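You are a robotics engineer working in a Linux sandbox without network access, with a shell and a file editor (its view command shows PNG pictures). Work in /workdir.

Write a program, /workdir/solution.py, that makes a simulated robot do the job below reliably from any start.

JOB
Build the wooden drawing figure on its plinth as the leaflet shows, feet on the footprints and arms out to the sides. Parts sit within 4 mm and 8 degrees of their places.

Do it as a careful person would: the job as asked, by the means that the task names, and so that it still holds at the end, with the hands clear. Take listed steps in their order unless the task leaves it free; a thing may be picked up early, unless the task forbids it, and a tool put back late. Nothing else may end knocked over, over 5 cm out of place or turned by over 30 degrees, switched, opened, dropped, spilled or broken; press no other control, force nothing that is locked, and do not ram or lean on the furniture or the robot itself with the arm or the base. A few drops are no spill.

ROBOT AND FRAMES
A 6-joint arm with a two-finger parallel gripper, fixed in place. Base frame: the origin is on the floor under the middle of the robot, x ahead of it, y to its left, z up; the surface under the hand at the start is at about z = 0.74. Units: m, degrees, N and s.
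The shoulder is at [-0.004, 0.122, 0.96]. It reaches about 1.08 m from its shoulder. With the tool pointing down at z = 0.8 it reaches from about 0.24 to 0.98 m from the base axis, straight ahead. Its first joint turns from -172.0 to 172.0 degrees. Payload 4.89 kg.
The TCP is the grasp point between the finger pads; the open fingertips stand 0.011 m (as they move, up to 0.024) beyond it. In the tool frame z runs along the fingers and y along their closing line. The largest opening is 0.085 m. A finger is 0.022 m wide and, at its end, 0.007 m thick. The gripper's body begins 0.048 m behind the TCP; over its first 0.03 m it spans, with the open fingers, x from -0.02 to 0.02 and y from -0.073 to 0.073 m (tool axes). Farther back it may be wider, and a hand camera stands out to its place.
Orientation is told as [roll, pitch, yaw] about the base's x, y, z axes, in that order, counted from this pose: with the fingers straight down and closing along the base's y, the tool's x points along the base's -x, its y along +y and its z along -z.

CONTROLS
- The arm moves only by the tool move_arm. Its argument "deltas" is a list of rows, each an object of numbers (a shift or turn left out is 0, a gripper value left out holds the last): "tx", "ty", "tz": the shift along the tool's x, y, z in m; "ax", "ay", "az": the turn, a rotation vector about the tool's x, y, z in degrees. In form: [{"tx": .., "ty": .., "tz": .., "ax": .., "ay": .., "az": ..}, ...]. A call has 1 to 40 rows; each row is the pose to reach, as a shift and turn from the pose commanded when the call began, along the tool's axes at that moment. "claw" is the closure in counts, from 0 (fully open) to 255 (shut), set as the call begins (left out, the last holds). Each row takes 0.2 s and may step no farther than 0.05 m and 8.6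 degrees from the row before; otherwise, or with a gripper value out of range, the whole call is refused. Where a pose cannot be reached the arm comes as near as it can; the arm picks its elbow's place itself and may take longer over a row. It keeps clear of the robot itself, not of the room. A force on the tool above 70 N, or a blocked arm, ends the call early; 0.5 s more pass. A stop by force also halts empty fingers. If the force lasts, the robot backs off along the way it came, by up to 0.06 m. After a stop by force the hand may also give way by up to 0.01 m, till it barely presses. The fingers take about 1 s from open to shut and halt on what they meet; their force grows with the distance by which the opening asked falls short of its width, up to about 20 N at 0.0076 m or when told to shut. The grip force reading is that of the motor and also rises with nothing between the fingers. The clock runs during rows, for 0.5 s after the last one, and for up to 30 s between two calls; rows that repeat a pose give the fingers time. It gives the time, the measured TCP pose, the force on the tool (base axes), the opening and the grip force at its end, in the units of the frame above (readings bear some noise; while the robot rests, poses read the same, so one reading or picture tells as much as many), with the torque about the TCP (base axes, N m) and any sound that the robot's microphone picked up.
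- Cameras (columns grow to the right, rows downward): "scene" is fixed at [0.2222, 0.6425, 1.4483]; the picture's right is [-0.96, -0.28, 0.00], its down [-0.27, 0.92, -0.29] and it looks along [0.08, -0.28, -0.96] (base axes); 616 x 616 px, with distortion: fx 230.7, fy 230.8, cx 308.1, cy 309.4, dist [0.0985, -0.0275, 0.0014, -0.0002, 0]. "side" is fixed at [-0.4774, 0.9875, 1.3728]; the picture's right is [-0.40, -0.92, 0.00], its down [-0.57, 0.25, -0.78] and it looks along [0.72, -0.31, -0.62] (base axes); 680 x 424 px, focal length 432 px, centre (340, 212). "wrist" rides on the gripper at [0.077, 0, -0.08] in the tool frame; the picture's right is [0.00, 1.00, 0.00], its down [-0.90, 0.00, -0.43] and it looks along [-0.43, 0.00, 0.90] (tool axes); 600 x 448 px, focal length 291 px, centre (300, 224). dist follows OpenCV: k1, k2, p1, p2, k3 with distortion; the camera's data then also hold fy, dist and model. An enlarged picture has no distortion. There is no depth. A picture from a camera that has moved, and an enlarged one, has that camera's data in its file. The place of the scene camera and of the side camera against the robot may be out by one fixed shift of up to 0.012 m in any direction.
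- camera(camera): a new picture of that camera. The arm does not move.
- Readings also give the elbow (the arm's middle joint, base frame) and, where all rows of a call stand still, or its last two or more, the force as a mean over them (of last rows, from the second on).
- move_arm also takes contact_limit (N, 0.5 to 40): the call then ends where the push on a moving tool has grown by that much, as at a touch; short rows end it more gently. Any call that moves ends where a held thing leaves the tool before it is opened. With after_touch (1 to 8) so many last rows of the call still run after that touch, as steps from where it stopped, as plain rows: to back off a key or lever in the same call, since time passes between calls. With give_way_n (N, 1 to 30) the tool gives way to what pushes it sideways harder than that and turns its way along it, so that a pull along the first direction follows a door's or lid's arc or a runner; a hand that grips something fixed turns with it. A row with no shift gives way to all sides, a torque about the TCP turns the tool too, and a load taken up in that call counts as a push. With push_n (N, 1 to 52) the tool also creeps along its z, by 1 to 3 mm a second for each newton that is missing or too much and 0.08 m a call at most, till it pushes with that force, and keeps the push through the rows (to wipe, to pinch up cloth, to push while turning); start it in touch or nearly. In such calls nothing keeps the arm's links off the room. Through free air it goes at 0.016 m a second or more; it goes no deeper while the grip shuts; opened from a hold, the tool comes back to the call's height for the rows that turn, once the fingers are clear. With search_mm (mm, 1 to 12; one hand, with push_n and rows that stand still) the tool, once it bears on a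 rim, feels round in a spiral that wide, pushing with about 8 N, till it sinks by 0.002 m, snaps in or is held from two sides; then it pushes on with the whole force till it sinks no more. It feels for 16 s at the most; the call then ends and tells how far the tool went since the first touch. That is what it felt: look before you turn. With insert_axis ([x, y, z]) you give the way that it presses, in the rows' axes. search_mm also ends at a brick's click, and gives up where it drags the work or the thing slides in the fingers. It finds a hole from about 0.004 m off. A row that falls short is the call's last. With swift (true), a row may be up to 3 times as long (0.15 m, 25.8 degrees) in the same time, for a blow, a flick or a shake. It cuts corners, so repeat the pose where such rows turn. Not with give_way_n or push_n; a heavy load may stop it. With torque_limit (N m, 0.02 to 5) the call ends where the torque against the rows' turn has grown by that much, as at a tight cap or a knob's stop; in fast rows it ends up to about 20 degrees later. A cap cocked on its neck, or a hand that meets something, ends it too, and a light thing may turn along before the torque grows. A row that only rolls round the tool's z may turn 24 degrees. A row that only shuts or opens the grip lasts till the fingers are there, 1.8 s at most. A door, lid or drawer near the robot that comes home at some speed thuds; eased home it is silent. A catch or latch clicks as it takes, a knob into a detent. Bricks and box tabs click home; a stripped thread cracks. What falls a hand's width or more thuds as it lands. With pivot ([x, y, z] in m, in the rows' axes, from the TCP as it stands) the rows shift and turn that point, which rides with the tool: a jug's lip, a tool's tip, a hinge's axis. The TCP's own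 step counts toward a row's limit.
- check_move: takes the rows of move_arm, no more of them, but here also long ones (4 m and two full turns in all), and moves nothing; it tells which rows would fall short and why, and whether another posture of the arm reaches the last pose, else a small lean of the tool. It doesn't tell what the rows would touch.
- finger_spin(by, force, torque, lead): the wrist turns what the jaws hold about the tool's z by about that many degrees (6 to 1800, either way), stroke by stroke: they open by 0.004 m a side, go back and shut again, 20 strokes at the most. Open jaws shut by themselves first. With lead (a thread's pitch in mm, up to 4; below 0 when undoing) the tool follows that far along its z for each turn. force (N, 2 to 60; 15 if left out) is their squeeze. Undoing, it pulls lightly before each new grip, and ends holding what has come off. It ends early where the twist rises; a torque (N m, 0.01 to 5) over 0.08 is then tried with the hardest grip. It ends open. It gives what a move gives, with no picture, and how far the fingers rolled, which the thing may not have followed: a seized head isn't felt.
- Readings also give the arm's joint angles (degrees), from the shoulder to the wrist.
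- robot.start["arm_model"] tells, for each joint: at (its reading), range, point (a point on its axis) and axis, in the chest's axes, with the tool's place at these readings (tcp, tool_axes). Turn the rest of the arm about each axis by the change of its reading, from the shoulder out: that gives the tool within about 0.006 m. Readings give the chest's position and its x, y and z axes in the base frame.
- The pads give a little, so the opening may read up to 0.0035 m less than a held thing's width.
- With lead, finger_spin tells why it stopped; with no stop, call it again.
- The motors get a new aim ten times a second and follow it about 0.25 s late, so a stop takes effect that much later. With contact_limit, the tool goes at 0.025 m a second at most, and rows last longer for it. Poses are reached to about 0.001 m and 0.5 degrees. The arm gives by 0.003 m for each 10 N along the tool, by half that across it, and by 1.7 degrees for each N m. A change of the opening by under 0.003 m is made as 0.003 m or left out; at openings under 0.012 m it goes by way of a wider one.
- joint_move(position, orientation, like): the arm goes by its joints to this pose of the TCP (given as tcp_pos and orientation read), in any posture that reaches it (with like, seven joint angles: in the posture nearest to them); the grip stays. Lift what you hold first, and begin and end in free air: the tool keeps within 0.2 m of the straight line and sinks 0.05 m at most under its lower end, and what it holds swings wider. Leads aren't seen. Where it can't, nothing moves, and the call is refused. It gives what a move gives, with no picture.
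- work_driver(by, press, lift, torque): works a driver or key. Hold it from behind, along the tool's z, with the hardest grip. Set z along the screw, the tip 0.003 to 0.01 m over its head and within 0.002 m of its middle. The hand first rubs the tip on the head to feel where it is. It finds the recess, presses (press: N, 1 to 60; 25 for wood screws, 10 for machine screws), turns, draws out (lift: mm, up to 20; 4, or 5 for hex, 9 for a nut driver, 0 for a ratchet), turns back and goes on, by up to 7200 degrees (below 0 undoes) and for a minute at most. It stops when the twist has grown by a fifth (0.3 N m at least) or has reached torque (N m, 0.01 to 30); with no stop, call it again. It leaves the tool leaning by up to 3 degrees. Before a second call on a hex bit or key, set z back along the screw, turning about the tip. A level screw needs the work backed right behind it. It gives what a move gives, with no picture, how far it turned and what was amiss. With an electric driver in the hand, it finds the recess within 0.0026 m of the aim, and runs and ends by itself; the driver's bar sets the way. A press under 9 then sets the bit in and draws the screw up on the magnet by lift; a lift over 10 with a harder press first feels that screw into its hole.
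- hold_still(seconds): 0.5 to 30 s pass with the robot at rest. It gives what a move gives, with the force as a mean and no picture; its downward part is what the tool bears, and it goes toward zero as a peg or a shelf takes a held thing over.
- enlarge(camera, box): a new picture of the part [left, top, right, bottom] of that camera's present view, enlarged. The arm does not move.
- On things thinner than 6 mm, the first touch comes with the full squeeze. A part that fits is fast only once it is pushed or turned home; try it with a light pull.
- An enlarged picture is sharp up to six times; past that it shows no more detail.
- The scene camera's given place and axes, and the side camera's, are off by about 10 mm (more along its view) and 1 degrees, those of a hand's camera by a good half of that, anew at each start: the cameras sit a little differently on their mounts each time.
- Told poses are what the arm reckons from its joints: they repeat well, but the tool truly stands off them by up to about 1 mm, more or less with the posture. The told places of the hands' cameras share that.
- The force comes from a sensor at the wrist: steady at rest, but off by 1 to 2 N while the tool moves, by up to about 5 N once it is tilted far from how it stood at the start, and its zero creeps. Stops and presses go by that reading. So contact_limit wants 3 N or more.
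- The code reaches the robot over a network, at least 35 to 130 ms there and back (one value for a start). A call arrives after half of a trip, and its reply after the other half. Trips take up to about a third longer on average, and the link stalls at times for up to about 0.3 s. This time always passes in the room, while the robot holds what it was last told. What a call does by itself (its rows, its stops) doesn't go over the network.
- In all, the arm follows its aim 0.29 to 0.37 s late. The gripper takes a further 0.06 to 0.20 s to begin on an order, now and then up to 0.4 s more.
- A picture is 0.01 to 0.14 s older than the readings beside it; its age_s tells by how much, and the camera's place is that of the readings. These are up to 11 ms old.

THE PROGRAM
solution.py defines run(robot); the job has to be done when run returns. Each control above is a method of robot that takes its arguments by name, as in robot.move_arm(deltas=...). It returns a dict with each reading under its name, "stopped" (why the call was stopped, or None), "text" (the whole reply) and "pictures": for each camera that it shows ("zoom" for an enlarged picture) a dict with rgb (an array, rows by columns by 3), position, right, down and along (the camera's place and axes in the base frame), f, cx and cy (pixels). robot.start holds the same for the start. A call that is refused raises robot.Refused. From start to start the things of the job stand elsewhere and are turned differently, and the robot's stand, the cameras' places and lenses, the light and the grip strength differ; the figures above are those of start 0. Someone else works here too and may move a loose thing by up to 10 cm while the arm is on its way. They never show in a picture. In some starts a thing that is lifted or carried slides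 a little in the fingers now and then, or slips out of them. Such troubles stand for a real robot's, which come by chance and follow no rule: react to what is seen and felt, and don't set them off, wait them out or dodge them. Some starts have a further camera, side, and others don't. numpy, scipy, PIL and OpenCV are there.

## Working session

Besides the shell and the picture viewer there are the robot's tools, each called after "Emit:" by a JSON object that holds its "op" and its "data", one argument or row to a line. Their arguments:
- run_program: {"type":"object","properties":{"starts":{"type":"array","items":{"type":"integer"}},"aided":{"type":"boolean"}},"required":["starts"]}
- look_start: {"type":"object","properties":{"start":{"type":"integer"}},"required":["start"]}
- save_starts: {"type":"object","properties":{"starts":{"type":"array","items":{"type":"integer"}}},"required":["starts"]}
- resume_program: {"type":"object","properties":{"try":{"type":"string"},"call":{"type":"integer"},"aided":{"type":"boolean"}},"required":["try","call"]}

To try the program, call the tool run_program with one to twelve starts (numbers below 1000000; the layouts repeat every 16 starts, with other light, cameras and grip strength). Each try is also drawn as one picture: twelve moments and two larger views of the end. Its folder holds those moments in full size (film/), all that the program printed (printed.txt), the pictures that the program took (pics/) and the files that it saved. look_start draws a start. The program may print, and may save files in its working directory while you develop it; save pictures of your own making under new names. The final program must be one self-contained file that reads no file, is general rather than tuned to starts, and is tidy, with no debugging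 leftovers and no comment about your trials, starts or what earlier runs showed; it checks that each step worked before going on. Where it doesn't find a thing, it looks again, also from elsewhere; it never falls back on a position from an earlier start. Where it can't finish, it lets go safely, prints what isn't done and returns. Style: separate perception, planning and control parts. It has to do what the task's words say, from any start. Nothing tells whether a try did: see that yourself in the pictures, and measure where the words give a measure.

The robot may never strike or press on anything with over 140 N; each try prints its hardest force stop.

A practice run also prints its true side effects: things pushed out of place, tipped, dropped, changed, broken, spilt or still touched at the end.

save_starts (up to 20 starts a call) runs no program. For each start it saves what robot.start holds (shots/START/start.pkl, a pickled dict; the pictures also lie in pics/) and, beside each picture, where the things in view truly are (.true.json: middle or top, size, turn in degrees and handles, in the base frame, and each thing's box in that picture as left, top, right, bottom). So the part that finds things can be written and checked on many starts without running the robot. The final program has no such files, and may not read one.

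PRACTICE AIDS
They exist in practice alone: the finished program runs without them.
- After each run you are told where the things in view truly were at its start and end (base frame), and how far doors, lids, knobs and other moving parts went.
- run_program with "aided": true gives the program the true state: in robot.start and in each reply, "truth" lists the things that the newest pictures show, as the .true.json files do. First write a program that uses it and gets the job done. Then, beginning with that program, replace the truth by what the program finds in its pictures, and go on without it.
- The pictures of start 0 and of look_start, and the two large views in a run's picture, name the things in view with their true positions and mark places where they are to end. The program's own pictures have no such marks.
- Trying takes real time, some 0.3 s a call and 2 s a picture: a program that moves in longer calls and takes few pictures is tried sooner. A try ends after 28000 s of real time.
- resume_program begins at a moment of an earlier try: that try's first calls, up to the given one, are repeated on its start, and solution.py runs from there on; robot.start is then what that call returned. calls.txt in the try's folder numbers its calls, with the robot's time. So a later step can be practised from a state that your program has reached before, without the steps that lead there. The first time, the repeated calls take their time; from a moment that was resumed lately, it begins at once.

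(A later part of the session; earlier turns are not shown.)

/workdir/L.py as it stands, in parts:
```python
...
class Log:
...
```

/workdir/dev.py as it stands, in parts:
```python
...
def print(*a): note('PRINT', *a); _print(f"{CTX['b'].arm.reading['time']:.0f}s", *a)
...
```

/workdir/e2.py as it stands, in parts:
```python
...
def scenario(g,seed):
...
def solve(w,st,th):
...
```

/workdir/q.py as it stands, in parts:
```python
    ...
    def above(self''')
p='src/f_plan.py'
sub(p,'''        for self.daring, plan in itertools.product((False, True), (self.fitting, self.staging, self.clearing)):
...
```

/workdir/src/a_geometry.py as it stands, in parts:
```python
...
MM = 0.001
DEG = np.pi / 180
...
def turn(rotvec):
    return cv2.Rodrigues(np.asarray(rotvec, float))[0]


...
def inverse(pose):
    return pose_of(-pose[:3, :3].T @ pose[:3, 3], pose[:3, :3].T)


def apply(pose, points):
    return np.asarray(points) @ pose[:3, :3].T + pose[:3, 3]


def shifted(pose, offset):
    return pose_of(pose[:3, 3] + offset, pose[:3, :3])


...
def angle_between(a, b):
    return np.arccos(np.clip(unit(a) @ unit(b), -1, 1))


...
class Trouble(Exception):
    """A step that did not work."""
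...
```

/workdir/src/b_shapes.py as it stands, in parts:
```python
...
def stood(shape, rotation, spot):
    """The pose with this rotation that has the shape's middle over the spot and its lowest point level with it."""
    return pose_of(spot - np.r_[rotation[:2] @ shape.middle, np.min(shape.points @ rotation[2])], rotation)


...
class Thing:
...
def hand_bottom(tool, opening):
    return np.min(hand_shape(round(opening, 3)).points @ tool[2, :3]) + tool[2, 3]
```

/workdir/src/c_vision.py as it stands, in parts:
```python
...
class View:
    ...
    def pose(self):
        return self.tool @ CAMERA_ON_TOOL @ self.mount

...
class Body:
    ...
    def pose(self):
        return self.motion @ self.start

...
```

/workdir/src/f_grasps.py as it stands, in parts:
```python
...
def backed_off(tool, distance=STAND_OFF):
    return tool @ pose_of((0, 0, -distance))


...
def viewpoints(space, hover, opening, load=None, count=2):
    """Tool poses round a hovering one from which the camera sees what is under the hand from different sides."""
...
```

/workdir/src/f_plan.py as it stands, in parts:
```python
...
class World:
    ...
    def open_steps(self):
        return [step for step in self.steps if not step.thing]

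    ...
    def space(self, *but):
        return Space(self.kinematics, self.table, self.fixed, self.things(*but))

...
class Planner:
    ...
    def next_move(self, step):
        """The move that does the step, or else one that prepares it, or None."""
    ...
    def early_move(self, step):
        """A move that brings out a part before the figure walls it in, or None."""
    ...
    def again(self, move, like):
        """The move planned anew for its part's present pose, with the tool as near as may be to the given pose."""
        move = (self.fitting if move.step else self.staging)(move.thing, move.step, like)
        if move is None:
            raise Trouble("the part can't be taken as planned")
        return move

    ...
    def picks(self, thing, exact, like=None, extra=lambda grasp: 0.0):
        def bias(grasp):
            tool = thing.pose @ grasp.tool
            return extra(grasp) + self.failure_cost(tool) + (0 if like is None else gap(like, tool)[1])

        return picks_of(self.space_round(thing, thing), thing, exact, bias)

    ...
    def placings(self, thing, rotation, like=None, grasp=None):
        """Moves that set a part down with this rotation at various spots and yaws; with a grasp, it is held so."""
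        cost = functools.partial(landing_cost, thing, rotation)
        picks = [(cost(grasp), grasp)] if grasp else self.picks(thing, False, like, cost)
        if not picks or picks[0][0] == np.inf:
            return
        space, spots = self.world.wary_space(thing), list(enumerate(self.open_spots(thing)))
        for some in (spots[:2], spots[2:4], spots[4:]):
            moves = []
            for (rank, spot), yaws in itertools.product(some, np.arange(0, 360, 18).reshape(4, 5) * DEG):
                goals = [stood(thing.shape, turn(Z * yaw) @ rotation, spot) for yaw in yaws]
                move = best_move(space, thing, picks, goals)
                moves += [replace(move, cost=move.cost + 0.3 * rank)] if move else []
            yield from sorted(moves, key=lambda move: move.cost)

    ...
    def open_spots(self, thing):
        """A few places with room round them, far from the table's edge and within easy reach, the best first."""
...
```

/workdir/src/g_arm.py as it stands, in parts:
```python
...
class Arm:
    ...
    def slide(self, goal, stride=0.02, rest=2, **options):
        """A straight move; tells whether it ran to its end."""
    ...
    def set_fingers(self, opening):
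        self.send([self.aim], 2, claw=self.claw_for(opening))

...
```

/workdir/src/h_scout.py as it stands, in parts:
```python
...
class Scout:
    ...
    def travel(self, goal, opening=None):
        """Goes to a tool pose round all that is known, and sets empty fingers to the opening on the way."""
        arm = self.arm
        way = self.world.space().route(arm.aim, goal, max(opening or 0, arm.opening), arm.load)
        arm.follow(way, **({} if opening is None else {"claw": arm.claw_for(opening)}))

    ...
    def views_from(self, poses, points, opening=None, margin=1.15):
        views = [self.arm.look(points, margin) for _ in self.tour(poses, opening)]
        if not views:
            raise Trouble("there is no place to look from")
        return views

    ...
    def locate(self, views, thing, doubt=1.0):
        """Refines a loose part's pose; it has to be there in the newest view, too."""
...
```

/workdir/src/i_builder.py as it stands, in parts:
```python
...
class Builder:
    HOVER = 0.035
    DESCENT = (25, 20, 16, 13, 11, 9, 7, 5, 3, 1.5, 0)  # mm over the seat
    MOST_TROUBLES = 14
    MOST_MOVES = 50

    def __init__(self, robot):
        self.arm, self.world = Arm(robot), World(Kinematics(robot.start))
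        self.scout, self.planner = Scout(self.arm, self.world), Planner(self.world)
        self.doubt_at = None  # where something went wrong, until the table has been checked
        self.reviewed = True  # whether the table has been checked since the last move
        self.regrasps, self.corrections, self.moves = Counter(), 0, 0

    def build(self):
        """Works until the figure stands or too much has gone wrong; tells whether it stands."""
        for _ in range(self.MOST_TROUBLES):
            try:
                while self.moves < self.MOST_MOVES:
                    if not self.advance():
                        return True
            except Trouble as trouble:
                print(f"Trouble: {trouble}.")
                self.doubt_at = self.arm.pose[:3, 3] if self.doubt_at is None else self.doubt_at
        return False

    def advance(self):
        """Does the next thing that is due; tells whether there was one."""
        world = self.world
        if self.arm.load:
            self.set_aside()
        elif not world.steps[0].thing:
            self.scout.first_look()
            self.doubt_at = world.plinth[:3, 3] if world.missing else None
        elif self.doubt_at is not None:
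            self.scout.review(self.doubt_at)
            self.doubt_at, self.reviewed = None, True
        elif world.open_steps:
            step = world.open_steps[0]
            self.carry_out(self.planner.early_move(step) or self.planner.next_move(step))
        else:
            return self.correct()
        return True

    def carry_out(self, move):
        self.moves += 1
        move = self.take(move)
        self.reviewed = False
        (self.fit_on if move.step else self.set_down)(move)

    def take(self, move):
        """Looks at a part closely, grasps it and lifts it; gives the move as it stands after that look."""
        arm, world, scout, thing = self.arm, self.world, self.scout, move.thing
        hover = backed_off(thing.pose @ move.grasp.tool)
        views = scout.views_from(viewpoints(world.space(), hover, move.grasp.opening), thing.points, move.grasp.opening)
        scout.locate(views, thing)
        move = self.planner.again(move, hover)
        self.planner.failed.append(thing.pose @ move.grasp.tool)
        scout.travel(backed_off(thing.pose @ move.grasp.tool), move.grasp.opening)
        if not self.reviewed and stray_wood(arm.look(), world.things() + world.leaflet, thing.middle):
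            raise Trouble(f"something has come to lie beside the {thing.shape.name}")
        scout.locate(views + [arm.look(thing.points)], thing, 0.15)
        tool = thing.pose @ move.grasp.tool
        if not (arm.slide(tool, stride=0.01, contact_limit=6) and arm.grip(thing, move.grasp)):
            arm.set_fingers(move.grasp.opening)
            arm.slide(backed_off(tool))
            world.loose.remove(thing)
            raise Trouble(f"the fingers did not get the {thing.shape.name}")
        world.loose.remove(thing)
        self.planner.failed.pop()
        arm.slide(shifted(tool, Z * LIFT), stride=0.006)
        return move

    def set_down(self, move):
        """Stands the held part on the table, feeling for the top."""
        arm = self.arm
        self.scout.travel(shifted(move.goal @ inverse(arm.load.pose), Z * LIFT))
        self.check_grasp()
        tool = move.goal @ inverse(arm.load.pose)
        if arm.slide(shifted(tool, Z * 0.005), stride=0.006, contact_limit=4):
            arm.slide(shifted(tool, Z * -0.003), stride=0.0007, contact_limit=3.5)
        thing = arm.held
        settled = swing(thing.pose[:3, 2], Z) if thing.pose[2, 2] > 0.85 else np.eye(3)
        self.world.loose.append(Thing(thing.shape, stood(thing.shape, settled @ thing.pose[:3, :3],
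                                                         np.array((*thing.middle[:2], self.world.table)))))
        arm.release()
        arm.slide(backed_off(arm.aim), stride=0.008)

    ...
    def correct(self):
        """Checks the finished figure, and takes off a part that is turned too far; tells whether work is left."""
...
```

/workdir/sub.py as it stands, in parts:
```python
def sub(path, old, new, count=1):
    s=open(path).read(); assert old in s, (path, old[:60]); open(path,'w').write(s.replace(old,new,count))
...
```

```bash
cd /workdir && cat src/e_kinematics.py; cat dev.py; cat drop.py; cat e2.py; cat build.sh; cat sub.py
```

```text
# ======================================================================================
# Planning, part 1: what the arm reaches, the room that it takes up, and its ways
# ======================================================================================

class Kinematics:
    """The arm in its elbow-up posture, with lengths from the robot's own model."""

    def __init__(self, start):
        model = start["arm_model"]
        chest = pose_of(start["chest position"], np.array(start["chest axes"]).T)
        points = apply(chest, np.array(model["point"]))
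        tcp = apply(chest, np.array(model["tcp"]))
        tool_z = chest[:3, :3] @ model["tool_axes"][2]
        lateral = chest[:3, :3] @ model["axis"][1]
        self.base = points[0]
        self.offsets = (points[[1, 3, 5]] - self.base) @ lateral
        flat = points - np.outer((points - self.base) @ lateral, lateral)
        self.upper, self.fore = np.linalg.norm(flat[3] - flat[1]), np.linalg.norm(flat[4] - flat[3])
        self.hand = (tcp - points[5]) @ tool_z
        self.wrist = np.linalg.norm(tcp - self.hand * tool_z - points[5])
        limits = np.array(model["range"])[[0, 1, 3, 4, 5, 6]] + np.outer([5, 5, 12, 8, 30, 8], (1, -1))
        limits[1, 0] = -4  # leaning farther back, the upper arm meets the robot's body
        limits[4, 0] = 30
        self.limits = np.radians(limits)

    def solve(self, tool):
        """Joint angles for a tool pose, or None if there are none."""
        z = tool[:3, 2]
        out = tool[:3, 3] - self.hand * z - self.base
        radius = np.hypot(out[0], out[1])
        if radius < self.offsets[2] + 0.05:
            return None
        pan = np.arctan2(out[1], out[0]) - np.arcsin(self.offsets[2] / radius)
        radial, lateral = heading(pan), heading(pan + np.pi / 2)
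        rise = np.arctan2(z @ radial, -z[2])
        axis = np.cos(rise) * radial + np.sin(rise) * Z
        r, h = out @ radial - self.wrist * np.cos(rise), out[2] - self.wrist * np.sin(rise)
        bend = (r * r + h * h - self.upper ** 2 - self.fore ** 2) / (2 * self.upper * self.fore)
        if abs(bend) > 1:
            return None
        bend = np.arccos(bend)
        lift = np.arctan2(r, h) - np.arctan2(self.fore * np.sin(bend), self.upper + self.fore * np.cos(bend))
        return np.array([pan, lift, bend, lift + bend + rise, np.arccos(z @ lateral),
                         np.arctan2(tool[:3, 1] @ axis, -tool[:3, 0] @ axis)])

    def reaches(self, tool):
        joints = self.solve(tool)
        return joints is not None and np.all((joints > self.limits[:, 0]) & (joints < self.limits[:, 1]))

    def forward(self, joints):
        """The tool's pose, and the links as capsules (end, end, radius)."""
        pan, lift, bend, pitch, lean, roll = joints
        radial, lateral = heading(pan), heading(pan + np.pi / 2)
        rise = pitch - lift - bend
        axis, down = np.cos(rise) * radial + np.sin(rise) * Z, np.sin(rise) * radial - np.cos(rise) * Z
        z = np.cos(lean) * lateral + np.sin(lean) * down
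        other = np.cos(lean) * down - np.sin(lean) * lateral
        x, y = -np.cos(roll) * axis - np.sin(roll) * other, np.sin(roll) * axis - np.cos(roll) * other
        elbow = self.base + self.upper * (np.sin(lift) * radial + np.cos(lift) * Z)
        inner = elbow + self.fore * (np.sin(lift + bend) * radial + np.cos(lift + bend) * Z) + self.offsets[1] * lateral
        wrist = inner + (self.offsets[2] - self.offsets[1]) * lateral
        crossing = wrist + self.wrist * axis
        tool = pose_of(crossing + self.hand * z, np.c_[x, y, z])
        return tool, [(self.base + self.offsets[0] * lateral, elbow + self.offsets[0] * lateral, 0.065),
                      (elbow + self.offsets[1] * lateral, inner, 0.055),
                      (inner - 0.025 * lateral, wrist + 0.01 * lateral, 0.048),
                      (wrist - 0.025 * axis, crossing, 0.048),
                      (crossing - 0.025 * z, tool[:3, 3] - 0.12 * z, 0.044),
                      (*apply(tool, [(0.082, -0.012, -0.09), (0.082, 0.012, -0.09)]), 0.028),
                      (*apply(tool, [(0.03, 0, -0.11), (0.075, 0, -0.105)]), 0.022)]

    def nearest_reached(self, tool):
        """The pose moved toward the robot or away from it until it is in reach, or None."""
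        inward = unit((self.base - tool[:3, 3]) * (1, 1, 0))
        poses = (shifted(tool, inward * k * 0.02) for k in sorted(range(-15, 16), key=abs))
        return next((pose for pose in poses if self.reaches(pose)), None)


class Space:
    """The table and what stands on it, as points that the arm has to keep clear of."""
    ROOMY = 0.025
    TIGHT = 0.003
    LINK_MARGIN = 0.008

    def __init__(self, kinematics, table, fixed, things):
        self.kinematics, self.table = kinematics, table
        self.points = np.concatenate([fixed] + [apply(thing.pose, thing.shape.skin(4 * MM)) for thing in things])
        self.points = self.points[np.argsort(-self.points[:, 2])]
        self.depths = -self.points[:, 2]

    def floor_under(self, thing):
        return max(self.table, thing.points[:, 2].min())

    def above(self, height):
        return self.points[:np.searchsorted(self.depths, -height)]

    def posture_clearance(self, joints, opening, load=None):
        """The least distance from the arm, the hand and its load to anything, up to a little more than ROOMY."""
        tool, links = self.kinematics.forward(joints)
        least = 1.5 * self.ROOMY
        for start, end, radius in links:
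            bottom = min(start[2], end[2]) - radius - self.LINK_MARGIN
            least = min(least, bottom - self.table)
            out, along = self.above(bottom - least) - start, end - start
            if len(out):
                out -= np.clip(out @ along / (along @ along), 0, 1)[:, None] * along
                least = min(least, np.sqrt(np.einsum("ij,ij->i", out, out).min()) - radius - self.LINK_MARGIN)
        bottom = hand_bottom(tool, opening)
        least = min(least, bottom - self.table + MM, box_clearance(apply(inverse(tool), self.above(bottom - least)),
                                                                   finger_boxes(opening)))
        if load is not None:
            pose, corners = tool @ load.pose, load.shape.points
            bottom = np.min(corners @ pose[2, :3]) + pose[2, 3]
            local = apply(inverse(pose), self.above(bottom - least))
            outside = np.maximum(corners.min(0) - local, local - corners.max(0)).max(1)
            least = min(least, bottom - self.table, outside.min(initial=1.0))
        return least

    def clearance(self, tool, opening, load=None):
        if not self.kinematics.reaches(tool):
            return -1.0
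        return self.posture_clearance(self.kinematics.solve(tool), opening, load)

    def stretch(self, start, end):
        """Postures about a centimetre apart on the way between two tool poses."""
        first, last = self.kinematics.solve(start), self.kinematics.solve(end)
        count = int(np.abs(last - first) @ (90, 90, 60, 36, 36, 34) * 0.6 + np.abs(last[5] - first[5]) * 14) + 2
        return np.linspace(first, last, count + 1)[1:]

    def route(self, start, goal, opening, load=None):
        """Tool poses along the lowest way that keeps clear of everything."""
        if self.kinematics.solve(start) is None or not self.kinematics.reaches(goal):
            raise NoWay("a pose is out of reach")
        ends = min(self.posture_clearance(self.kinematics.solve(pose), opening, load) for pose in (start, goal))
        best, best_score = None, -np.inf
        for vias in self.detours(start, goal):
            stops, postures, score = [start, *vias, goal], [], 1.0
            for index in range(len(stops) - 1):
                stretch = self.stretch(stops[index], stops[index + 1])
                sideways = np.linalg.norm((stops[index] - stops[index + 1])[:2, 3]) + 0.1 * gap(*stops[index:index + 2])[1]
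                wanted = np.clip(0.15 * sideways, 2 * self.TIGHT, self.ROOMY)
                if index in (0, len(stops) - 2) and sideways < 0.12:
                    wanted = min(wanted, ends - MM)
                for joints in stretch:
                    least = self.posture_clearance(joints, opening, load)
                    if least < wanted:
                        score = min(score, least / max(wanted, MM) if least > min(self.TIGHT, ends - MM) else -np.inf)
                    if score <= best_score:
                        break
                postures += list(stretch)
                if score <= best_score:
                    break
            if score > best_score:
                best, best_score = postures, score
            if best_score >= 1:
                break
        if best is None:
            raise NoWay("there is no clear way")
        return [self.kinematics.forward(joints)[0] for joints in best[:-1]] + [goal]

    def detours(self, start, goal):
        yield []
        for height in min(start[2, 3], goal[2, 3]) + np.array([0.03, 0.06, 0.1, 0.15, 0.2, 0.26, 0.32, 0.4]):
            raised = [self.kinematics.nearest_reached(shifted(pose, Z * max(height - pose[2, 3], 0)))
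                      for pose in (start, goal)]
            if raised[0] is None or raised[1] is None:
                continue
            yield raised
            middle = self.kinematics.forward(np.mean([self.kinematics.solve(pose) for pose in raised], 0))[0]
            for pull in (0.12, 0.24):
                drawn_in = shifted(middle, unit((self.kinematics.base - middle[:3, 3]) * (1, 1, 0)) * pull)
                if self.kinematics.reaches(drawn_in):
                    yield [raised[0], drawn_in, raised[1]]


def box_clearance(local, boxes):
    """The least distance from points in the tool frame to the hand's boxes."""
    local = np.c_[np.abs(local[:, :2]), local[:, 2]]
    x, y, z = local[(local[:, 0] < 0.06) & (local[:, 1] < 0.115)].T[:, :, None]
    half, inner, outer, back, front = boxes.T
    return np.max([x - half, inner - y, y - outer, back - z, z - front], 0).min(initial=1.0)




# ---------------- development hooks (not part of the final program) ----------------
import pickle, time as _time
np.set_printoptions(precision=2, suppress=True, linewidth=200)
LOG, NOTES, CTX = [], [], {}
def note(*a):
    NOTES.append(f"[{CTX['b'].arm.reading['time']:.0f}|{len(LOG)}] " + ' '.join(str(x) for x in a))
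def ps(P): return f'{P[:3,3]*1000} rv {turn_vector(P[:3,:3])/DEG}'
def _wrap(owner, name, after=None, before=None):
    old = owner[name] if isinstance(owner, dict) else getattr(owner, name)
    def new(*a, **k):
        if before: before(*a, **k)
        r = old(*a, **k)
        if after: after(r, *a, **k)
        return r
    if isinstance(owner, dict): owner[name] = new
    else: setattr(owner, name, new)
G = globals()
def _look(v, arm, *a, **k):
    import sys
    f = sys._getframe(2); names = []
    while f and len(names) < 3:
        if not f.f_code.co_name.startswith('<') and f.f_code.co_name != 'new': names.append(f.f_code.co_name)
        f = f.f_back
    v.index = len(LOG); w = CTX['b'].world
    LOG.append(('/'.join(names), dict(jpg=cv2.imencode('.jpg', v.rgb, [1, 97, cv2.IMWRITE_JPEG_SAMPLING_FACTOR, cv2.IMWRITE_JPEG_SAMPLING_FACTOR_444])[1], f=v.focal, cx=v.centre[0]+.5, cy=v.centre[1]+.5), v.tool, v.mount, v.white, arm.opening,
                arm.load and (arm.load.shape.name, arm.load.pose), [(t.shape.name, t.pose) for t in w.things()]))
_wrap(Arm, 'look', _look)
idx = lambda views: [v.index for v in views]
_wrap(G, 'calibrate', lambda r, *a: note('calib', ps(r[0]), 'plinth', ps(r[1].pose), round(r[1].support, 2)))
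_wrap(G, 'identify', lambda r, v, g, o: note('ident', idx(v), g[0].middle[:2], ' '.join(f'{s.name}{"" if t.upright else "~"}:{m:.2f}' for s, (m, t) in sorted(r.items(), key=lambda x: -x[1][0])[:3])))
_wrap(G, 'share_out', lambda r, *a: note('found', [t.shape.name + ('' if t.upright else '~') for t in r]))
_wrap(G, 'still_there', lambda r, v, t, o: r or note('gone', t.shape.name, t.middle))
_wrap(G, 'stray_wood', lambda r, v, *a: r and note('stray', v.index))
def _held(r, view, load):
    vs = [view.from_tool()]; spin = .05*(load.shape.symmetry > 0); pads = pose_of(Z*.015)
    for n, sp in (('tight', [.0003, .0007, .0004, .025, .007, spin]), ('loose', [.0015, .0007, .0015, .025, .03, spin])):
        b = fit(vs, load, sp, pads); d = b.pose[:3, 3] - load.pose[:3, 3]; ray = unit(load.pose[:3, 3] - vs[0].pose[:3, 3])
        note('  held', view.index, n, b.state[:3]*1000, b.state[3:]/DEG, 'perp %.2f ray %.2f' % (1000*(d @ np.cross(Y, ray)), 1000*(d@ray)), round(b.support, 2), round(b.length*1000))
    if not r[1]: note('  SLID', ps(inverse(pads) @ r[0].pose @ inverse(load.pose) @ pads), round(r[0].support, 2))
_wrap(G, 'fit_held', _held)
def _fig(r, views, steps, others):
    P = CTX['b'].world.plinth
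    for st, b in r.items():
        note('  fig', idx(views), st.name, 'state', b.state[:3]*1000, 'off', ps(inverse(st.drawn(P)) @ st.thing.pose), round(b.support, 2), round(b.length*1000))
_wrap(G, 'fit_figure', _fig)
def _loc(self, views, thing, doubt=1.):
    b = fit_loose(views, thing, self.world.things(thing), doubt); n = fit_loose(views[-1:], Thing(thing.shape, b.pose), self.world.things(thing), .1)
    note('  locate', idx(views), thing.shape.name, b.state[:3]*1000, b.state[3:]/DEG, round(b.support, 2), round(n.support, 2))
_wrap(Scout, 'locate', before=_loc)
_wrap(Builder, 'carry_out', before=lambda s, m: note('=====', m.step.name if m.step else 'stage ' + m.thing.shape.name, m.thing.middle, 'cost %.2f' % m.cost, 'lean %d -> %d' % tuple(angle_between((p @ m.grasp.tool)[:3, 2], -Z)/DEG for p in (m.thing.pose, m.goal)), 'w', m.grasp.width, 'to', m.goal[:3, 3]))
_wrap(Arm, 'grip', lambda r, a, t, g: note('  grip', r, a.opening, round(g.width, 4), 'F', a.force))
_wrap(Arm, 'release', before=lambda a: note('  release F', a.force))
_old_send = Arm.send
def _send(a, *x, **k):
    f0 = a.force
    try:
        r = _old_send(a, *x, **k)
        if k.get('contact_limit') == 9: note('  INSERT err', (a.pose - x[0][-1])[:3, 3]*1000, 'dF tool', a.pose[:3, :3].T @ (a.force - f0))
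        if not r and not a.reading['stopped']: note('  SHORT', ps(x[0][-1]), ps(a.pose), a.reading['text'][:300])
        return r
    finally:
        heard = [l for l in a.reading['text'].split('\n') if 'heard' in l]
        if a.reading['stopped'] or heard: note('  STOP', str(a.reading['stopped'])[:60], heard, round(a.opening, 4), a.pose[:3, 3]*1000, a.force)
Arm.send = _send
_wrap(Scout, 'review', before=lambda s, p: note('REVIEW', p))
_wrap(Scout, 'search', before=lambda s, p: note('search', p))
_print = print
def print(*a): note('PRINT', *a); _print(f"{CTX['b'].arm.reading['time']:.0f}s", *a)
_wrap(Builder, '__init__', lambda r, b, robot: CTX.update(b=b))
_run = run
def run(robot):
    try: _run(robot)
    finally:
        import resource; note('RSS', resource.getrusage(0).ru_maxrss // 1024, 'cpu', round(_time.process_time()))
        open('notes.txt', 'w').write('\n'.join(NOTES)); w = CTX['b'].world
        pickle.dump((LOG, {k: v for k, v in robot.start.items() if k in ('arm_model', 'chest position', 'chest axes')}, dict(fixed=w.fixed, spots=w.spots, margins=w.margins, table=w.table)), open('log.pkl', 'wb'))


# ---------------- rehearsal of dropped parts (not part of the final program) ----------------
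DROPS = dict(n=0, seen=set())
_old_follow = Arm.follow
def _follow(a, way, rest=2, **k):
    b = CTX['b']
    if 'rng' not in DROPS:
        DROPS['rng'] = np.random.default_rng(int(a.lens['rgb'].sum()))
    rng = DROPS['rng']; step = b.world.open_steps[0] if b.world.open_steps else None
    if a.load and step and step.name not in DROPS['seen'] and len(way) > 8 and a.load.shape is step.shape:
        DROPS['seen'].add(step.name)
        if DROPS['n'] < 5 and rng.random() < (0.25 if step.shape in (FOOT, SHIN, THIGH) else 0.45):
            DROPS['n'] += 1
            cut = int(rng.integers(1, len(way) - 4)); _old_follow(a, way[:cut], 0)
            th = a.held; a.load = None; DROPS['shape'] = th.shape.name
            note('DROP', step.name, 'from', apply(inverse(b.world.plinth), th.middle)*1000)
            a.load = Thing(th.shape, inverse(a.pose) @ th.pose); keep = a.load
            rows = way[cut:cut + 16:2]
            a.load = None; a.send(rows, 2, claw=a.claw_for(a.grasp.opening))
            raise Trouble(f'the {th.shape.name} was dropped on purpose')
    return _old_follow(a, way, rest, **k)
Arm.follow = _follow
TRUTH = []
def _init(r, b, robot):
    old = robot.enlarge
    def enlarge(**k):
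        out = old(**k); TRUTH.append((len(LOG), out.get('truth'))); return out
    robot.enlarge = enlarge
_wrap(Builder, '__init__', _init)
def _reviewed(r, s, p):
    back = inverse(s.world.plinth)
    note('AFTER', [(t.shape.name, (apply(back, t.middle)*1000).round().tolist(), (-t.pose[2, :3]).round(2).tolist()) for t in s.world.loose if t.shape.name == DROPS.get('shape') or not t.upright],
         'missing', [x.name for x in s.world.missing], 'next', s.world.open_steps[0].name if s.world.open_steps else None)
_wrap(Scout, 'review', _reviewed)
_run2 = run
def run(robot):
    try: _run2(robot)
    finally: pickle.dump(TRUTH, open('truth.pkl', 'wb'))
# offline: random landing places -> can the planner bring the part to its seat?
from L import *
import random
def scenario(g,seed):
    rng=np.random.default_rng(seed)
    first=next(i for i,t in g.tags() if 'take' in t); w=world_at(g,first); P=w.plinth
    k=int(rng.integers(1,14)) if len(sys.argv)<4 else int(sys.argv[3])
    for st in w.steps[1:k+1]:
        t=min([t for t in w.loose if t.shape is st.shape],key=lambda t:rng.random()); w.loose.remove(t)
        if st is not w.steps[k]: st.thing=Thing(st.shape,st.drawn(P))
    st=w.steps[k]; sh=st.shape
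    pts=np.concatenate([w.fixed]+[apply(o.pose,o.shape.skin(.002)) for o in w.things()]); pts=pts[pts[:,2]<w.table+.05]
    board=w.fixed[np.abs(w.fixed[:,2]-w.table-BOARD_HEIGHT)<1e-5]; tree=cKDTree(np.r_[pts,board-Z*.004,board-Z*.008])
    while True:
        rest=sh.rests[int(rng.integers(1,len(sh.rests))) if rng.random()<.85 else 0]; yaw=rng.random()*6.283
        s=rng.random(); spot=np.r_[(s*t.middle+(1-s)*P[:3,3])[:2]+rng.normal(size=2)*.04,w.table]
        pose=stood(sh,turn(Z*yaw)@rest[:3,:3],spot); d=lambda p: tree.query(apply(p,sh.skin(.003)))[0].min()
        if d(pose)>.004 and np.linalg.norm(spot-P[:3,3])>.07 and cKDTree(board[:,:2]).query(spot[:2])[0]>.006: break
    way=unit(np.cross(Z,pose[:3,2])) if not sh.symmetry or sh is FOREARM else heading(rng.random()*6.283)
    if np.linalg.norm(way)<.5: way=X
    way=way*rng.choice([-1,1]); touch=False
    for n in range(int(rng.random()*(.25 if not sh.symmetry or sh is FOREARM else .06)/.001)):
        nxt=shifted(pose,way*.001)
        if d(nxt)<.0017: touch=True; break
        pose=nxt
    th=Thing(sh,pose); w.loose.append(th)
    return w,st,th,touch
def solve(w,st,th):
    pl=Planner(w); seq=[]; twins=[t for t in w.loose if t.shape is st.shape and t is not th]
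    K=w.kinematics; here=looking_at(w.plinth[:3,3],.55,outward_bearing(K,w.plinth[:3,3]),.1); here=K.nearest_reached(pose_of((*here[:2,3],w.table+.41),here[:3,:3]))
    for n in range(5):
        for pl.daring,plan in itertools.product((False,True),(pl.fitting,pl.staging,pl.clearing,pl.pushing)):
            m=plan(th,st)
            if m: break
        if not m: return seq+['NONE']
        ln=[round(angle_between((p@m.grasp.tool)[:3,2],-Z)/DEG) for p in (m.thing.pose,m.goal)]
        fall=0 if m.step else (apply(m.goal,m.thing.shape.points)[:,2].min()-w.table)*1000
        seq.append(f"{'fit' if m.step else 'PUSH' if not m.grasp.width else 'clear' if m.thing is not th else 'up' if m.goal[2,2]>.85 else 'lie'}{'!' if m.grasp.cramped else ''}{'D' if pl.daring else ''}({m.grasp.width*1000:.0f},{ln[0]},{ln[1]}{',f%.0f'%fall if fall>.1 else ''})")
        tool=m.thing.pose@m.grasp.tool
        try:
            vp=viewpoints(w.space(),backed_off(tool),m.grasp.opening); ok=0
            for p in vp:
                try: w.space().route(here,p,m.grasp.opening); here=p; ok+=1
                except NoWay: pass
            if not ok: seq.append('NOLOOK')
            elif ok<2: seq.append('onelook')
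            w.space().route(here,backed_off(tool),m.grasp.opening)
            end=shifted(m.goal@m.grasp.tool,Z*LIFT)
            if m.grasp.width: w.space(m.thing).route(shifted(tool,Z*LIFT),end,m.grasp.width,Thing(m.thing.shape,inverse(m.grasp.tool)))
            here=backed_off(m.goal@m.grasp.tool)
        except NoWay: seq.append('NOWAY')
        if m.step: return seq
        m.thing.pose=stood(m.thing.shape,m.goal[:3,:3],np.r_[apply(m.goal,m.thing.shape.middle)[:2],w.table])
    return seq+['LOOP']
if __name__=='__main__':
    G=[Log(r) for r in sys.argv[1].split(',')]
    for seed in eval(sys.argv[2]):
        g=G[seed%len(G)]; w,st,th,touch=scenario(g,seed); loc=apply(inverse(w.plinth),th.middle); down=-th.pose[2,:3]; t0=time.time()
        r=np.linalg.norm((th.middle-w.kinematics.base)[:2]); seq=solve(w,st,th)
        print(seed,st.name,loc[:2],'r%.2f'%r,'down',down.round(1),'T' if touch else '',' '.join(seq),'%.0fs'%(time.time()-t0),flush=True)
#!/bin/bash
cd /workdir; cat src/*.py "$@" > solution.py; python3 -c "import solution"
def sub(path, old, new, count=1):
    s=open(path).read(); assert old in s, (path, old[:60]); open(path,'w').write(s.replace(old,new,count))
def between(path, a, b, new):
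    s=open(path).read(); i=s.index(a); j=s.index(b,i) if b else len(s); open(path,'w').write(s[:i]+new+s[j:])
```

```bash
cd /workdir && python3 - <<'EOF'
from sub import *
p='src/i_builder.py'
sub(p,'''    MOST_TROUBLES = 14
    MOST_MOVES = 50
''','''    MOST_TROUBLES = 14
    MOST_IMPASSES = 3
    MOST_MOVES = 50
''')
sub(p,'''        self.regrasps, self.corrections, self.moves = Counter(), 0, 0
''','''        self.regrasps = Counter()
        self.corrections = self.impasses = self.moves = 0
''')
sub(p,'''                while self.moves < self.MOST_MOVES:
''','''                while self.moves < self.MOST_MOVES and self.impasses < self.MOST_IMPASSES:
''')
sub(p,'''            step = world.open_steps[0]
            self.carry_out(self.planner.early_move(step) or self.planner.next_move(step))
        else:
            return self.correct()
        return True

    def carry_out(self, move):
        self.moves += 1
        move = self.take(move)
        self.reviewed = False
        (self.fit_on if move.step else self.set_down)(move)
''','''            self.work_on(world.open_steps[0])
        else:
            return self.correct()
        return True

    def work_on(self, step):
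        move = self.planner.early_move(step) or self.planner.next_move(step)
        self.impasses = 0 if move else self.impasses + 1
        if move is None:
            raise Trouble(f"the {step.name} is missing or can't be taken")
        (self.carry_out if move.grasp.width else self.push)(move)

    def carry_out(self, move):
        self.moves += 1
        move = self.take(move)
        self.reviewed = False
        (self.fit_on if move.step else self.set_down)(move)

    def push(self, move):
        """Pushes a part along the table with the shut fingers; it has to be looked for afterwards."""
        arm, start = self.arm, move.thing.pose @ move.grasp.tool
        self.moves += 1
        self.planner.failed.append(start)
        self.scout.travel(backed_off(start), 0)
        arm.set_fingers(0)
        self.world.loose.remove(move.thing)
        self.doubt_at = move.goal[:3, 3]
        if arm.slide(start, stride=0.01, contact_limit=5):
            arm.slide(move.goal @ move.grasp.tool, stride=0.003, contact_limit=5)
        arm.slide(backed_off(arm.aim), stride=0.01)
''')
sub(p,'''        hover = backed_off(thing.pose @ move.grasp.tool)
        views = scout.views_from(viewpoints(world.space(), hover, move.grasp.opening), thing.points, move.grasp.opening)
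        scout.locate(views, thing)
        move = self.planner.again(move, hover)
        self.planner.failed.append(thing.pose @ move.grasp.tool)
        scout.travel(''','''        hover = backed_off(thing.pose @ move.grasp.tool)
        with self.planner.trying(move):
            views = scout.views_from(viewpoints(world.space(), hover, move.grasp.opening), thing.points,
                                     move.grasp.opening)
        scout.locate(views, thing)
        move = self.planner.again(move, hover)
        self.planner.failed.append(thing.pose @ move.grasp.tool)
        scout.travel(''')
EOF
cat L.py; cat e3.py
```

```text
import sys, types, pickle, time, glob
src = ''.join(open(f).read() for f in sorted(glob.glob('/workdir/src/*.py')))
exec(compile(src, 'sol', 'exec'), globals())
np.set_printoptions(precision=2, suppress=True, linewidth=170)
SH = {s.name: s for s in (FOOT, SHIN, THIGH, PELVIS, CHEST, HEAD, UPPER_ARM, FOREARM, PLINTH)}
class Log:
    def __init__(s, r):
        s.L, s.start, s.misc = pickle.load(open(glob.glob(f'/workdir/runs/{r}/log.pkl')[0], 'rb'))
        s.kin = Kinematics(s.start)
    def view(s, i, mount=None):
        tag, pic, tool, m, white, opening, load, things = s.L[i]
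        pic = dict(pic, rgb=cv2.imdecode(pic['jpg'], 1))
        sc = [Thing(hand_shape(round(opening, 3)), tool)] + ([Thing(SH[load[0]], tool @ load[1])] if load else [])
        v = View(pic, tool, m if mount is None else mount, sc); v.white = tuple(white); v.index = i
        return v
    def load(s, i): l = s.L[i][6]; return l and Thing(SH[l[0]], l[1])
    def things(s, i): return [Thing(SH[n], p) for n, p in s.L[i][7]]
    def tags(s): return [(i, l[0]) for i, l in enumerate(s.L)]
def overlay(v,things,others=(),gamma=1,label=''):
    im=(255*(v.rgb[:,:,::-1]/255.)**gamma).astype(np.uint8).copy()
    for t in things:
        sc=v.pixel_size(t.pose[:3,3])
        pts,nr,lk=outline(v,t,list(things)+list(others),max(4,.0007/sc))
        if not len(pts): continue
        off,w=find_edges(v,v.project(pts),nr,lk,max(3,.0008/sc))
        met=np.max(w*(np.abs(off)*sc<max(.0003,sc)),1)
        for u,m in zip(v.project(pts),met):
            cv2.circle(im,tuple(np.round(u).astype(int).tolist()),1,(0,255,0) if m>.2 else (0,200,255) if m>.08 else (0,0,255),-1)
    if label: cv2.putText(im,str(label),(5,25),0,.7,(255,0,255),2)
    return im
def sheet(ims,cols,path='v/a.png',scale=1):
    ims=[cv2.resize(i,ims[0].shape[1::-1]) for i in ims]
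    while len(ims)%cols: ims.append(ims[0]*0)
    im=np.vstack([np.hstack(ims[i:i+cols]) for i in range(0,len(ims),cols)])
    cv2.imwrite(path,cv2.resize(im,None,fx=scale,fy=scale,interpolation=cv2.INTER_AREA))
def ps(P): return f'{P[:3,3]*1000} rv {turn_vector(P[:3,:3])/DEG}'
def world_at(g,i):
    w=World(g.kin); w.table=g.misc['table']; w.fixed=g.misc['fixed']; w.spots=g.misc['spots']; w.margins=g.misc['margins']
    T=g.things(i); P=T[0].pose
    for st in w.steps:
        for t in T:
            if t.shape is st.shape and np.linalg.norm(t.pose[:3,3]-st.drawn(P)[:3,3])<.012 and not st.thing: st.thing=t; T.remove(t); break
    w.loose=T
    return w
def why(space,tool,grasp):
    k=space.kinematics; out=[]
    for p in (tool, backed_off(tool), shifted(tool, Z*LIFT), backed_off(tool, STAND_OFF/2)):
        j=k.solve(p)
        out.append('far' if j is None else 'lim'+str(np.nonzero((j<=k.limits[:,0])|(j>=k.limits[:,1]))[0]) if not k.reaches(p) else '%.1f'%(1000*space.clearance(p,grasp.opening)))
    return out
from L import *
g=Log('016_start33'); K=g.kin; sp=Space(K,.74,np.zeros((0,3)),[])
spot=K.base*(1,1,0)+heading(.6)*.55+Z*.74
for sh in (FOOT,SHIN,THIGH,PELVIS,CHEST,HEAD,UPPER_ARM,FOREARM):
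    for rest in sh.rests[1:]:
        th=Thing(sh,stood(sh,rest[:3,:3],spot)); out={}
        for yaw in (0,2,4):
            th=Thing(sh,stood(sh,turn(Z*yaw)@rest[:3,:3],spot))
            for c,gr in picks_of(sp,th,False,functools.partial(landing_cost,th,np.eye(3))):
                key=(round(gr.width*1000),round(angle_between((th.pose@gr.tool)[:3,2],-Z)/DEG),round(angle_between(gr.tool[:3,2],-Z)/DEG))
                out[key]=min(out.get(key,(99,)),(c+key[2]/40,1000*fall_height(0,np.eye(4),gr)))
        print(sh.name,'down',(-th.pose[2,:3]).round(2),' '.join(f'{k}:{v[0]:.1f},f{v[1]:.0f}'.replace(' ','') for k,v in sorted(out.items())),flush=True)
```

```bash
cd /workdir && python3 - <<'EOF'
from sub import *
p='src/i_builder.py'
sub(p,'''        with self.planner.trying(move):
            views = scout.views_from(viewpoints(world.space(), hover, move.grasp.opening), thing.points,
                                     move.grasp.opening)
        scout.locate(views, thing)
        move = self.planner.again(move, hover)
        self.planner.failed.append(thing.pose @ move.grasp.tool)
''','''        views = scout.views_from(viewpoints(world.space(), hover, move.grasp.opening), thing.points, move.grasp.opening)
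        scout.locate(views, thing)
        move = self.planner.again(move, hover)
''')
sub(p,'''        world.loose.remove(thing)
        self.planner.failed.pop()
''','''        world.loose.remove(thing)
''')
sub(p,'''        move = self.take(move)
        self.reviewed = False
''','''        try:
            move = self.take(move)
        except Trouble:
            self.planner.failed.append(move.thing.pose @ move.grasp.tool)
            raise
        self.reviewed = False
''')
sub(p,'''        if arm.slide(shifted(tool, Z * 0.005), stride=0.006, contact_limit=4):
            arm.slide(shifted(tool, Z * -0.003), stride=0.0007, contact_limit=3.5)
''','''        spare = min(hand_bottom(tool, arm.grasp.width) - self.world.table - MM, 0.003)
        if arm.slide(shifted(tool, Z * (0.008 - spare)), stride=0.006, contact_limit=4):
            arm.slide(shifted(tool, Z * -spare), stride=0.0007, contact_limit=3.5)
''')
sub('src/f_plan.py','''        picks = [(cost(grasp), grasp)] if grasp else self.picks(thing, False, like, cost)
''','''        picks = [(0.0, grasp)] if grasp else self.picks(thing, False, like, cost)
''')
EOF
OMP_NUM_THREADS=1 python3 e3.py
```

```text
foot down [ 1.    0.08 -0.  ] (42,20,70):7.9,f8 (42,30,60):8.1,f8 (42,38,52):8.9,f8 (42,45,45):8.8,f7 (42,52,38):8.6,f5 (42,58,32):8.3,f4 (42,64,26):8.0,f2 (42,70,20):7.6,f1
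foot down [-1.    0.08 -0.  ] (42,20,70):7.9,f8 (42,30,60):8.1,f8 (42,38,52):8.9,f8 (42,45,45):8.8,f7 (42,52,38):8.6,f5 (42,58,32):8.3,f4 (42,64,26):8.0,f2 (42,70,20):7.6,f1
foot down [-0.   -0.56  0.83] 
foot down [-0.  1. -0.] (21,20,70):5.5,f0 (21,30,60):6.0,f0 (21,38,52):6.4,f0 (21,45,45):6.7,f0 (21,52,38):7.1,f0 (21,58,32):7.4,f0 (21,64,26):7.5,f1 (21,70,20):7.6,f0
foot down [0.14 0.89 0.43] (21,46,71):7.4,f0 (21,52,64):7.7,f0 (21,58,58):8.0,f0 (21,64,52):8.3,f0 (21,70,46):8.6,f0
foot down [-0. -1. -0.] (15,20,70):7.2,f0 (15,70,20):10.6,f0 (21,20,70):5.9,f0 (21,30,60):8.7,f6 (21,38,52):8.9,f6 (21,45,45):8.9,f5 (21,52,38):8.9,f4 (21,58,32):8.8,f3 (21,64,26):8.6,f2 (21,70,20):8.8,f0
shin down [ 0.99 -0.08 -0.07] (17,20,66):6.0,f0 (17,30,56):6.9,f0 (17,38,48):7.3,f0 (17,45,41):7.7,f0 (17,52,34):8.0,f0 (17,58,28):8.3,f0 (17,64,22):8.6,f0 (17,70,16):8.9,f0 (18,20,66):4.3,f0 (18,30,56):5.0,f0 (18,38,48):5.4,f0 (18,45,41):5.7,f0 (18,52,34):6.1,f0 (18,58,28):6.4,f0 (18,64,22):6.7,f0 (18,70,16):7.0,f0
thigh down [-0.85  0.52 -0.08] (21,20,66):5.9,f0 (21,30,56):6.4,f0 (21,38,48):6.9,f0 (21,45,41):7.3,f0 (21,52,34):7.6,f0 (21,58,28):8.2,f0 (21,64,22):8.8,f0 (24,20,66):3.9,f0 (24,30,56):4.7,f0 (24,38,48):5.2,f0 (24,45,41):5.5,f0 (24,52,34):5.9,f0 (24,58,28):6.2,f0 (24,64,22):6.5,f0 (24,70,16):7.2,f0
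pelvis down [0.05 0.99 0.16] (54,30,69):6.4,f0 (54,38,61):7.0,f2 (54,45,54):7.3,f2 (54,52,47):7.6,f1 (54,58,41):7.7,f1 (54,64,35):7.8,f0 (54,70,29):8.0,f0
chest down [ 0.05  0.98 -0.18] (15,10,69):6.4,f0 (15,20,59):6.9,f0 (15,30,49):7.4,f0 (15,38,41):7.9,f0 (15,45,34):8.3,f0 (15,52,27):8.4,f0 (15,58,21):8.8,f0 (15,64,15):9.1,f0 (15,70,9):8.6,f0
head down [-0.51 -0.84 -0.2 ] (29,10,68):2.6,f0 (29,20,58):3.2,f0 (29,30,48):4.1,f0 (29,38,40):4.6,f0 (29,45,33):4.9,f0 (29,52,26):5.3,f0 (29,58,20):5.6,f0 (29,64,14):5.9,f0 (29,70,8):6.2,f0
head down [ 0. -0.  1.] 
upper arm down [0.03 0.94 0.34] (69,64,46):12.7,f10 (69,70,40):12.5,f9
upper arm down [ 0.03 -0.94  0.34] (69,64,46):12.7,f10 (69,70,40):12.7,f9
upper arm down [ 0.02  0.95 -0.32] (69,1,71):4.3,f0 (69,10,61):8.3,f9 (69,20,51):9.0,f9 (69,30,41):8.8,f8 (69,38,33):8.6,f6 (69,45,26):8.3,f4 (69,52,19):8.0,f3 (69,58,13):7.7,f1 (69,64,7):7.6,f0 (69,70,1):7.9,f0
upper arm down [ 0.02 -0.95 -0.32] (69,1,71):4.3,f0 (69,10,61):8.3,f9 (69,20,51):9.0,f9 (69,30,41):8.8,f8 (69,38,33):8.6,f6 (69,45,26):8.3,f4 (69,52,19):8.0,f3 (69,58,13):7.7,f1 (69,64,7):7.6,f0 (69,70,1):8.1,f0
upper arm down [ 0.01  0.55 -0.84] (69,1,33):3.3,f0 (69,10,23):3.9,f0 (69,10,43):4.3,f0 (69,20,13):4.7,f1 (69,20,53):5.3,f0 (69,30,3):4.9,f0 (69,30,63):6.4,f0 (69,38,5):5.5,f0 (69,38,71):7.2,f0 (69,45,12):6.3,f0 (69,52,19):7.0,f0 (69,58,25):7.6,f0 (69,64,31):8.2,f0 (69,70,37):8.8,f0
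upper arm down [ 0.01 -0.6  -0.8 ] (69,0,37):3.4,f0 (69,10,27):4.0,f0 (69,10,47):4.4,f0 (69,20,17):5.2,f2 (69,20,57):5.4,f0 (69,30,7):5.0,f0 (69,30,67):6.5,f0 (69,38,1):5.4,f0 (69,45,8):6.2,f0 (69,52,15):6.9,f0 (69,58,21):7.5,f0 (69,64,27):8.1,f0 (69,70,33):8.9,f0
forearm down [-0.04 -1.    0.07] (15,30,64):8.0,f0 (15,38,56):8.4,f0 (15,45,49):8.8,f0 (15,52,42):9.1,f0 (15,58,36):9.4,f0 (15,64,30):9.7,f0 (15,70,24):10.2,f0 (16,70,24):8.7,f0
forearm down [-0.43  0.9   0.06] (15,30,63):8.0,f0 (15,38,55):8.4,f0 (15,45,48):8.7,f0 (15,52,41):9.1,f0 (15,58,35):9.4,f0 (15,64,29):9.7,f0 (15,70,23):10.0,f0 (16,70,23):8.7,f0
forearm down [0.52 0.85 0.05] (15,30,63):8.0,f0 (15,38,55):8.4,f0 (15,45,48):8.7,f0 (15,52,41):9.1,f0 (15,58,35):9.4,f0 (15,64,29):9.7,f0 (15,70,23):10.0,f0 (16,70,23):8.7,f0
forearm down [ 0.8  -0.59  0.02] (15,20,71):7.2,f0 (15,30,61):7.7,f0 (15,38,53):8.3,f0 (15,45,46):8.7,f0 (15,52,39):9.0,f0 (15,58,33):9.3,f0 (15,64,27):9.6,f0 (15,70,21):9.9,f0 (16,70,21):8.6,f0
forearm down [-0.85 -0.52  0.01] (15,20,71):7.2,f0 (15,30,61):7.7,f0 (15,38,53):8.3,f0 (15,45,46):8.7,f0 (15,52,39):9.0,f0 (15,58,33):9.3,f0 (15,64,27):9.6,f0 (15,70,21):9.9,f0 (16,70,21):8.6,f0
forearm down [ 0.99 -0.14  0.  ] (9,64,26):8.6,f0 (9,70,20):8.9,f0 (15,20,70):7.2,f0 (15,30,60):7.7,f0 (15,38,52):8.1,f0 (15,45,45):8.6,f0 (15,52,38):9.0,f0 (15,58,32):9.3,f0 (15,64,26):9.6,f0 (15,70,20):9.9,f0 (16,70,20):8.6,f0
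```

```bash
cd /workdir && cat > q.py <<'EOF'
from e2 import *
G=[Log(r) for r in '016_start33,016_start34,016_start44,016_start47'.split(',')]
for seed in (3,22,53,85):
    g=G[seed%4]; w,st,th,touch=scenario(g,seed); print(seed,st.name,(-th.pose[2,:3]).round(2),apply(inverse(w.plinth),th.middle))
    pl=Planner(w)
    cost=functools.partial(landing_cost,th,np.eye(3))
    print(' picks',[(round(c,1),round(angle_between((th.pose@gr.tool)[:3,2],-Z)/DEG)) for c,gr in pl.picks(th,False,None,cost)])
    for spot in pl.open_spots(th)[:2]:
        out=[]
        for yaw in np.arange(0,360,30)*DEG:
            t2=Thing(th.shape,stood(th.shape,turn(Z*yaw)@th.pose[:3,:3],spot)); w2=copy.copy(w); w2.loose=[t for t in w.loose if t is not th]+[t2]
            p2=Planner(w2); pk=p2.picks(t2,False,None,functools.partial(landing_cost,t2,np.eye(3)))
            out.append((len(pk), next(p2.placings(t2,np.eye(3)),None) is not None))
        print('  spot',apply(inverse(w.plinth),spot),out)
    print(solve(w,st,th))
EOF
OMP_NUM_THREADS=1 python3 q.py
```

```text
3 left upper arm [0.03 0.94 0.34] [ 0.15 -0.05  0.01]
 picks []
  spot [-0.11 -0.13  0.  ] [(0, False), (0, False), (0, False), (0, False), (1, False), (1, False), (0, False), (0, False), (0, False), (0, False), (0, False), (0, False)]
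  spot [ 0.13 -0.13 -0.  ] [(0, False), (1, False), (0, False), (0, False), (0, False), (0, False), (0, False), (0, False), (0, False), (0, False), (0, False), (2, False)]
['lie(69,2,2)', 'lie(69,2,2)', 'lie(69,2,2)', 'lie(69,2,2)', 'lie(69,2,2)', 'LOOP']
22 left upper arm [ 0.03 -0.94  0.34] [ 0.18 -0.11  0.01]
 picks []
  spot [-0.11 -0.14 -0.  ] [(0, False), (0, False), (0, False), (0, False), (0, False), (0, False), (0, False), (0, False), (0, False), (0, False), (0, False), (0, False)]
  spot [ 0.03 -0.17 -0.  ] [(0, False), (0, False), (0, False), (0, False), (1, False), (1, False), (0, False), (0, False), (0, False), (1, False), (0, False), (0, False)]
['lie(69,2,2)', 'lie(69,2,2)', 'lie(69,2,2)', 'lie(69,2,2)', 'lie(69,2,2)', 'LOOP']
53 right upper arm [0.03 0.94 0.34] [ 0.09 -0.15  0.01]
 picks []
  spot [-0.16 -0.08 -0.  ] [(0, False), (0, False), (0, False), (0, False), (0, False), (0, False), (0, False), (0, False), (0, False), (0, False), (0, False), (0, False)]
  spot [-0.23 -0.09  0.  ] [(0, False), (0, False), (0, False), (0, False), (0, False), (0, False), (0, False), (0, False), (0, False), (0, False), (0, False), (0, False)]
['lie(69,2,2)', 'lie(69,2,2)', 'lie(69,2,2)', 'lie(69,2,2)', 'lie(69,2,2)', 'LOOP']
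85 right upper arm [0.03 0.94 0.34] [-0.04 -0.07  0.01]
 picks []
  spot [-0.16 -0.08 -0.  ] [(0, False), (0, False), (0, False), (0, False), (0, False), (0, False), (0, False), (0, False), (0, False), (0, False), (0, False), (0, False)]
  spot [-0.23 -0.09  0.  ] [(0, False), (0, False), (0, False), (0, False), (0, False), (0, False), (0, False), (0, False), (0, False), (0, False), (0, False), (0, False)]
['lie(69,2,2)', 'lie(69,2,2)', 'lie(69,2,2)', 'lie(69,2,2)', 'lie(69,2,2)', 'LOOP']
```

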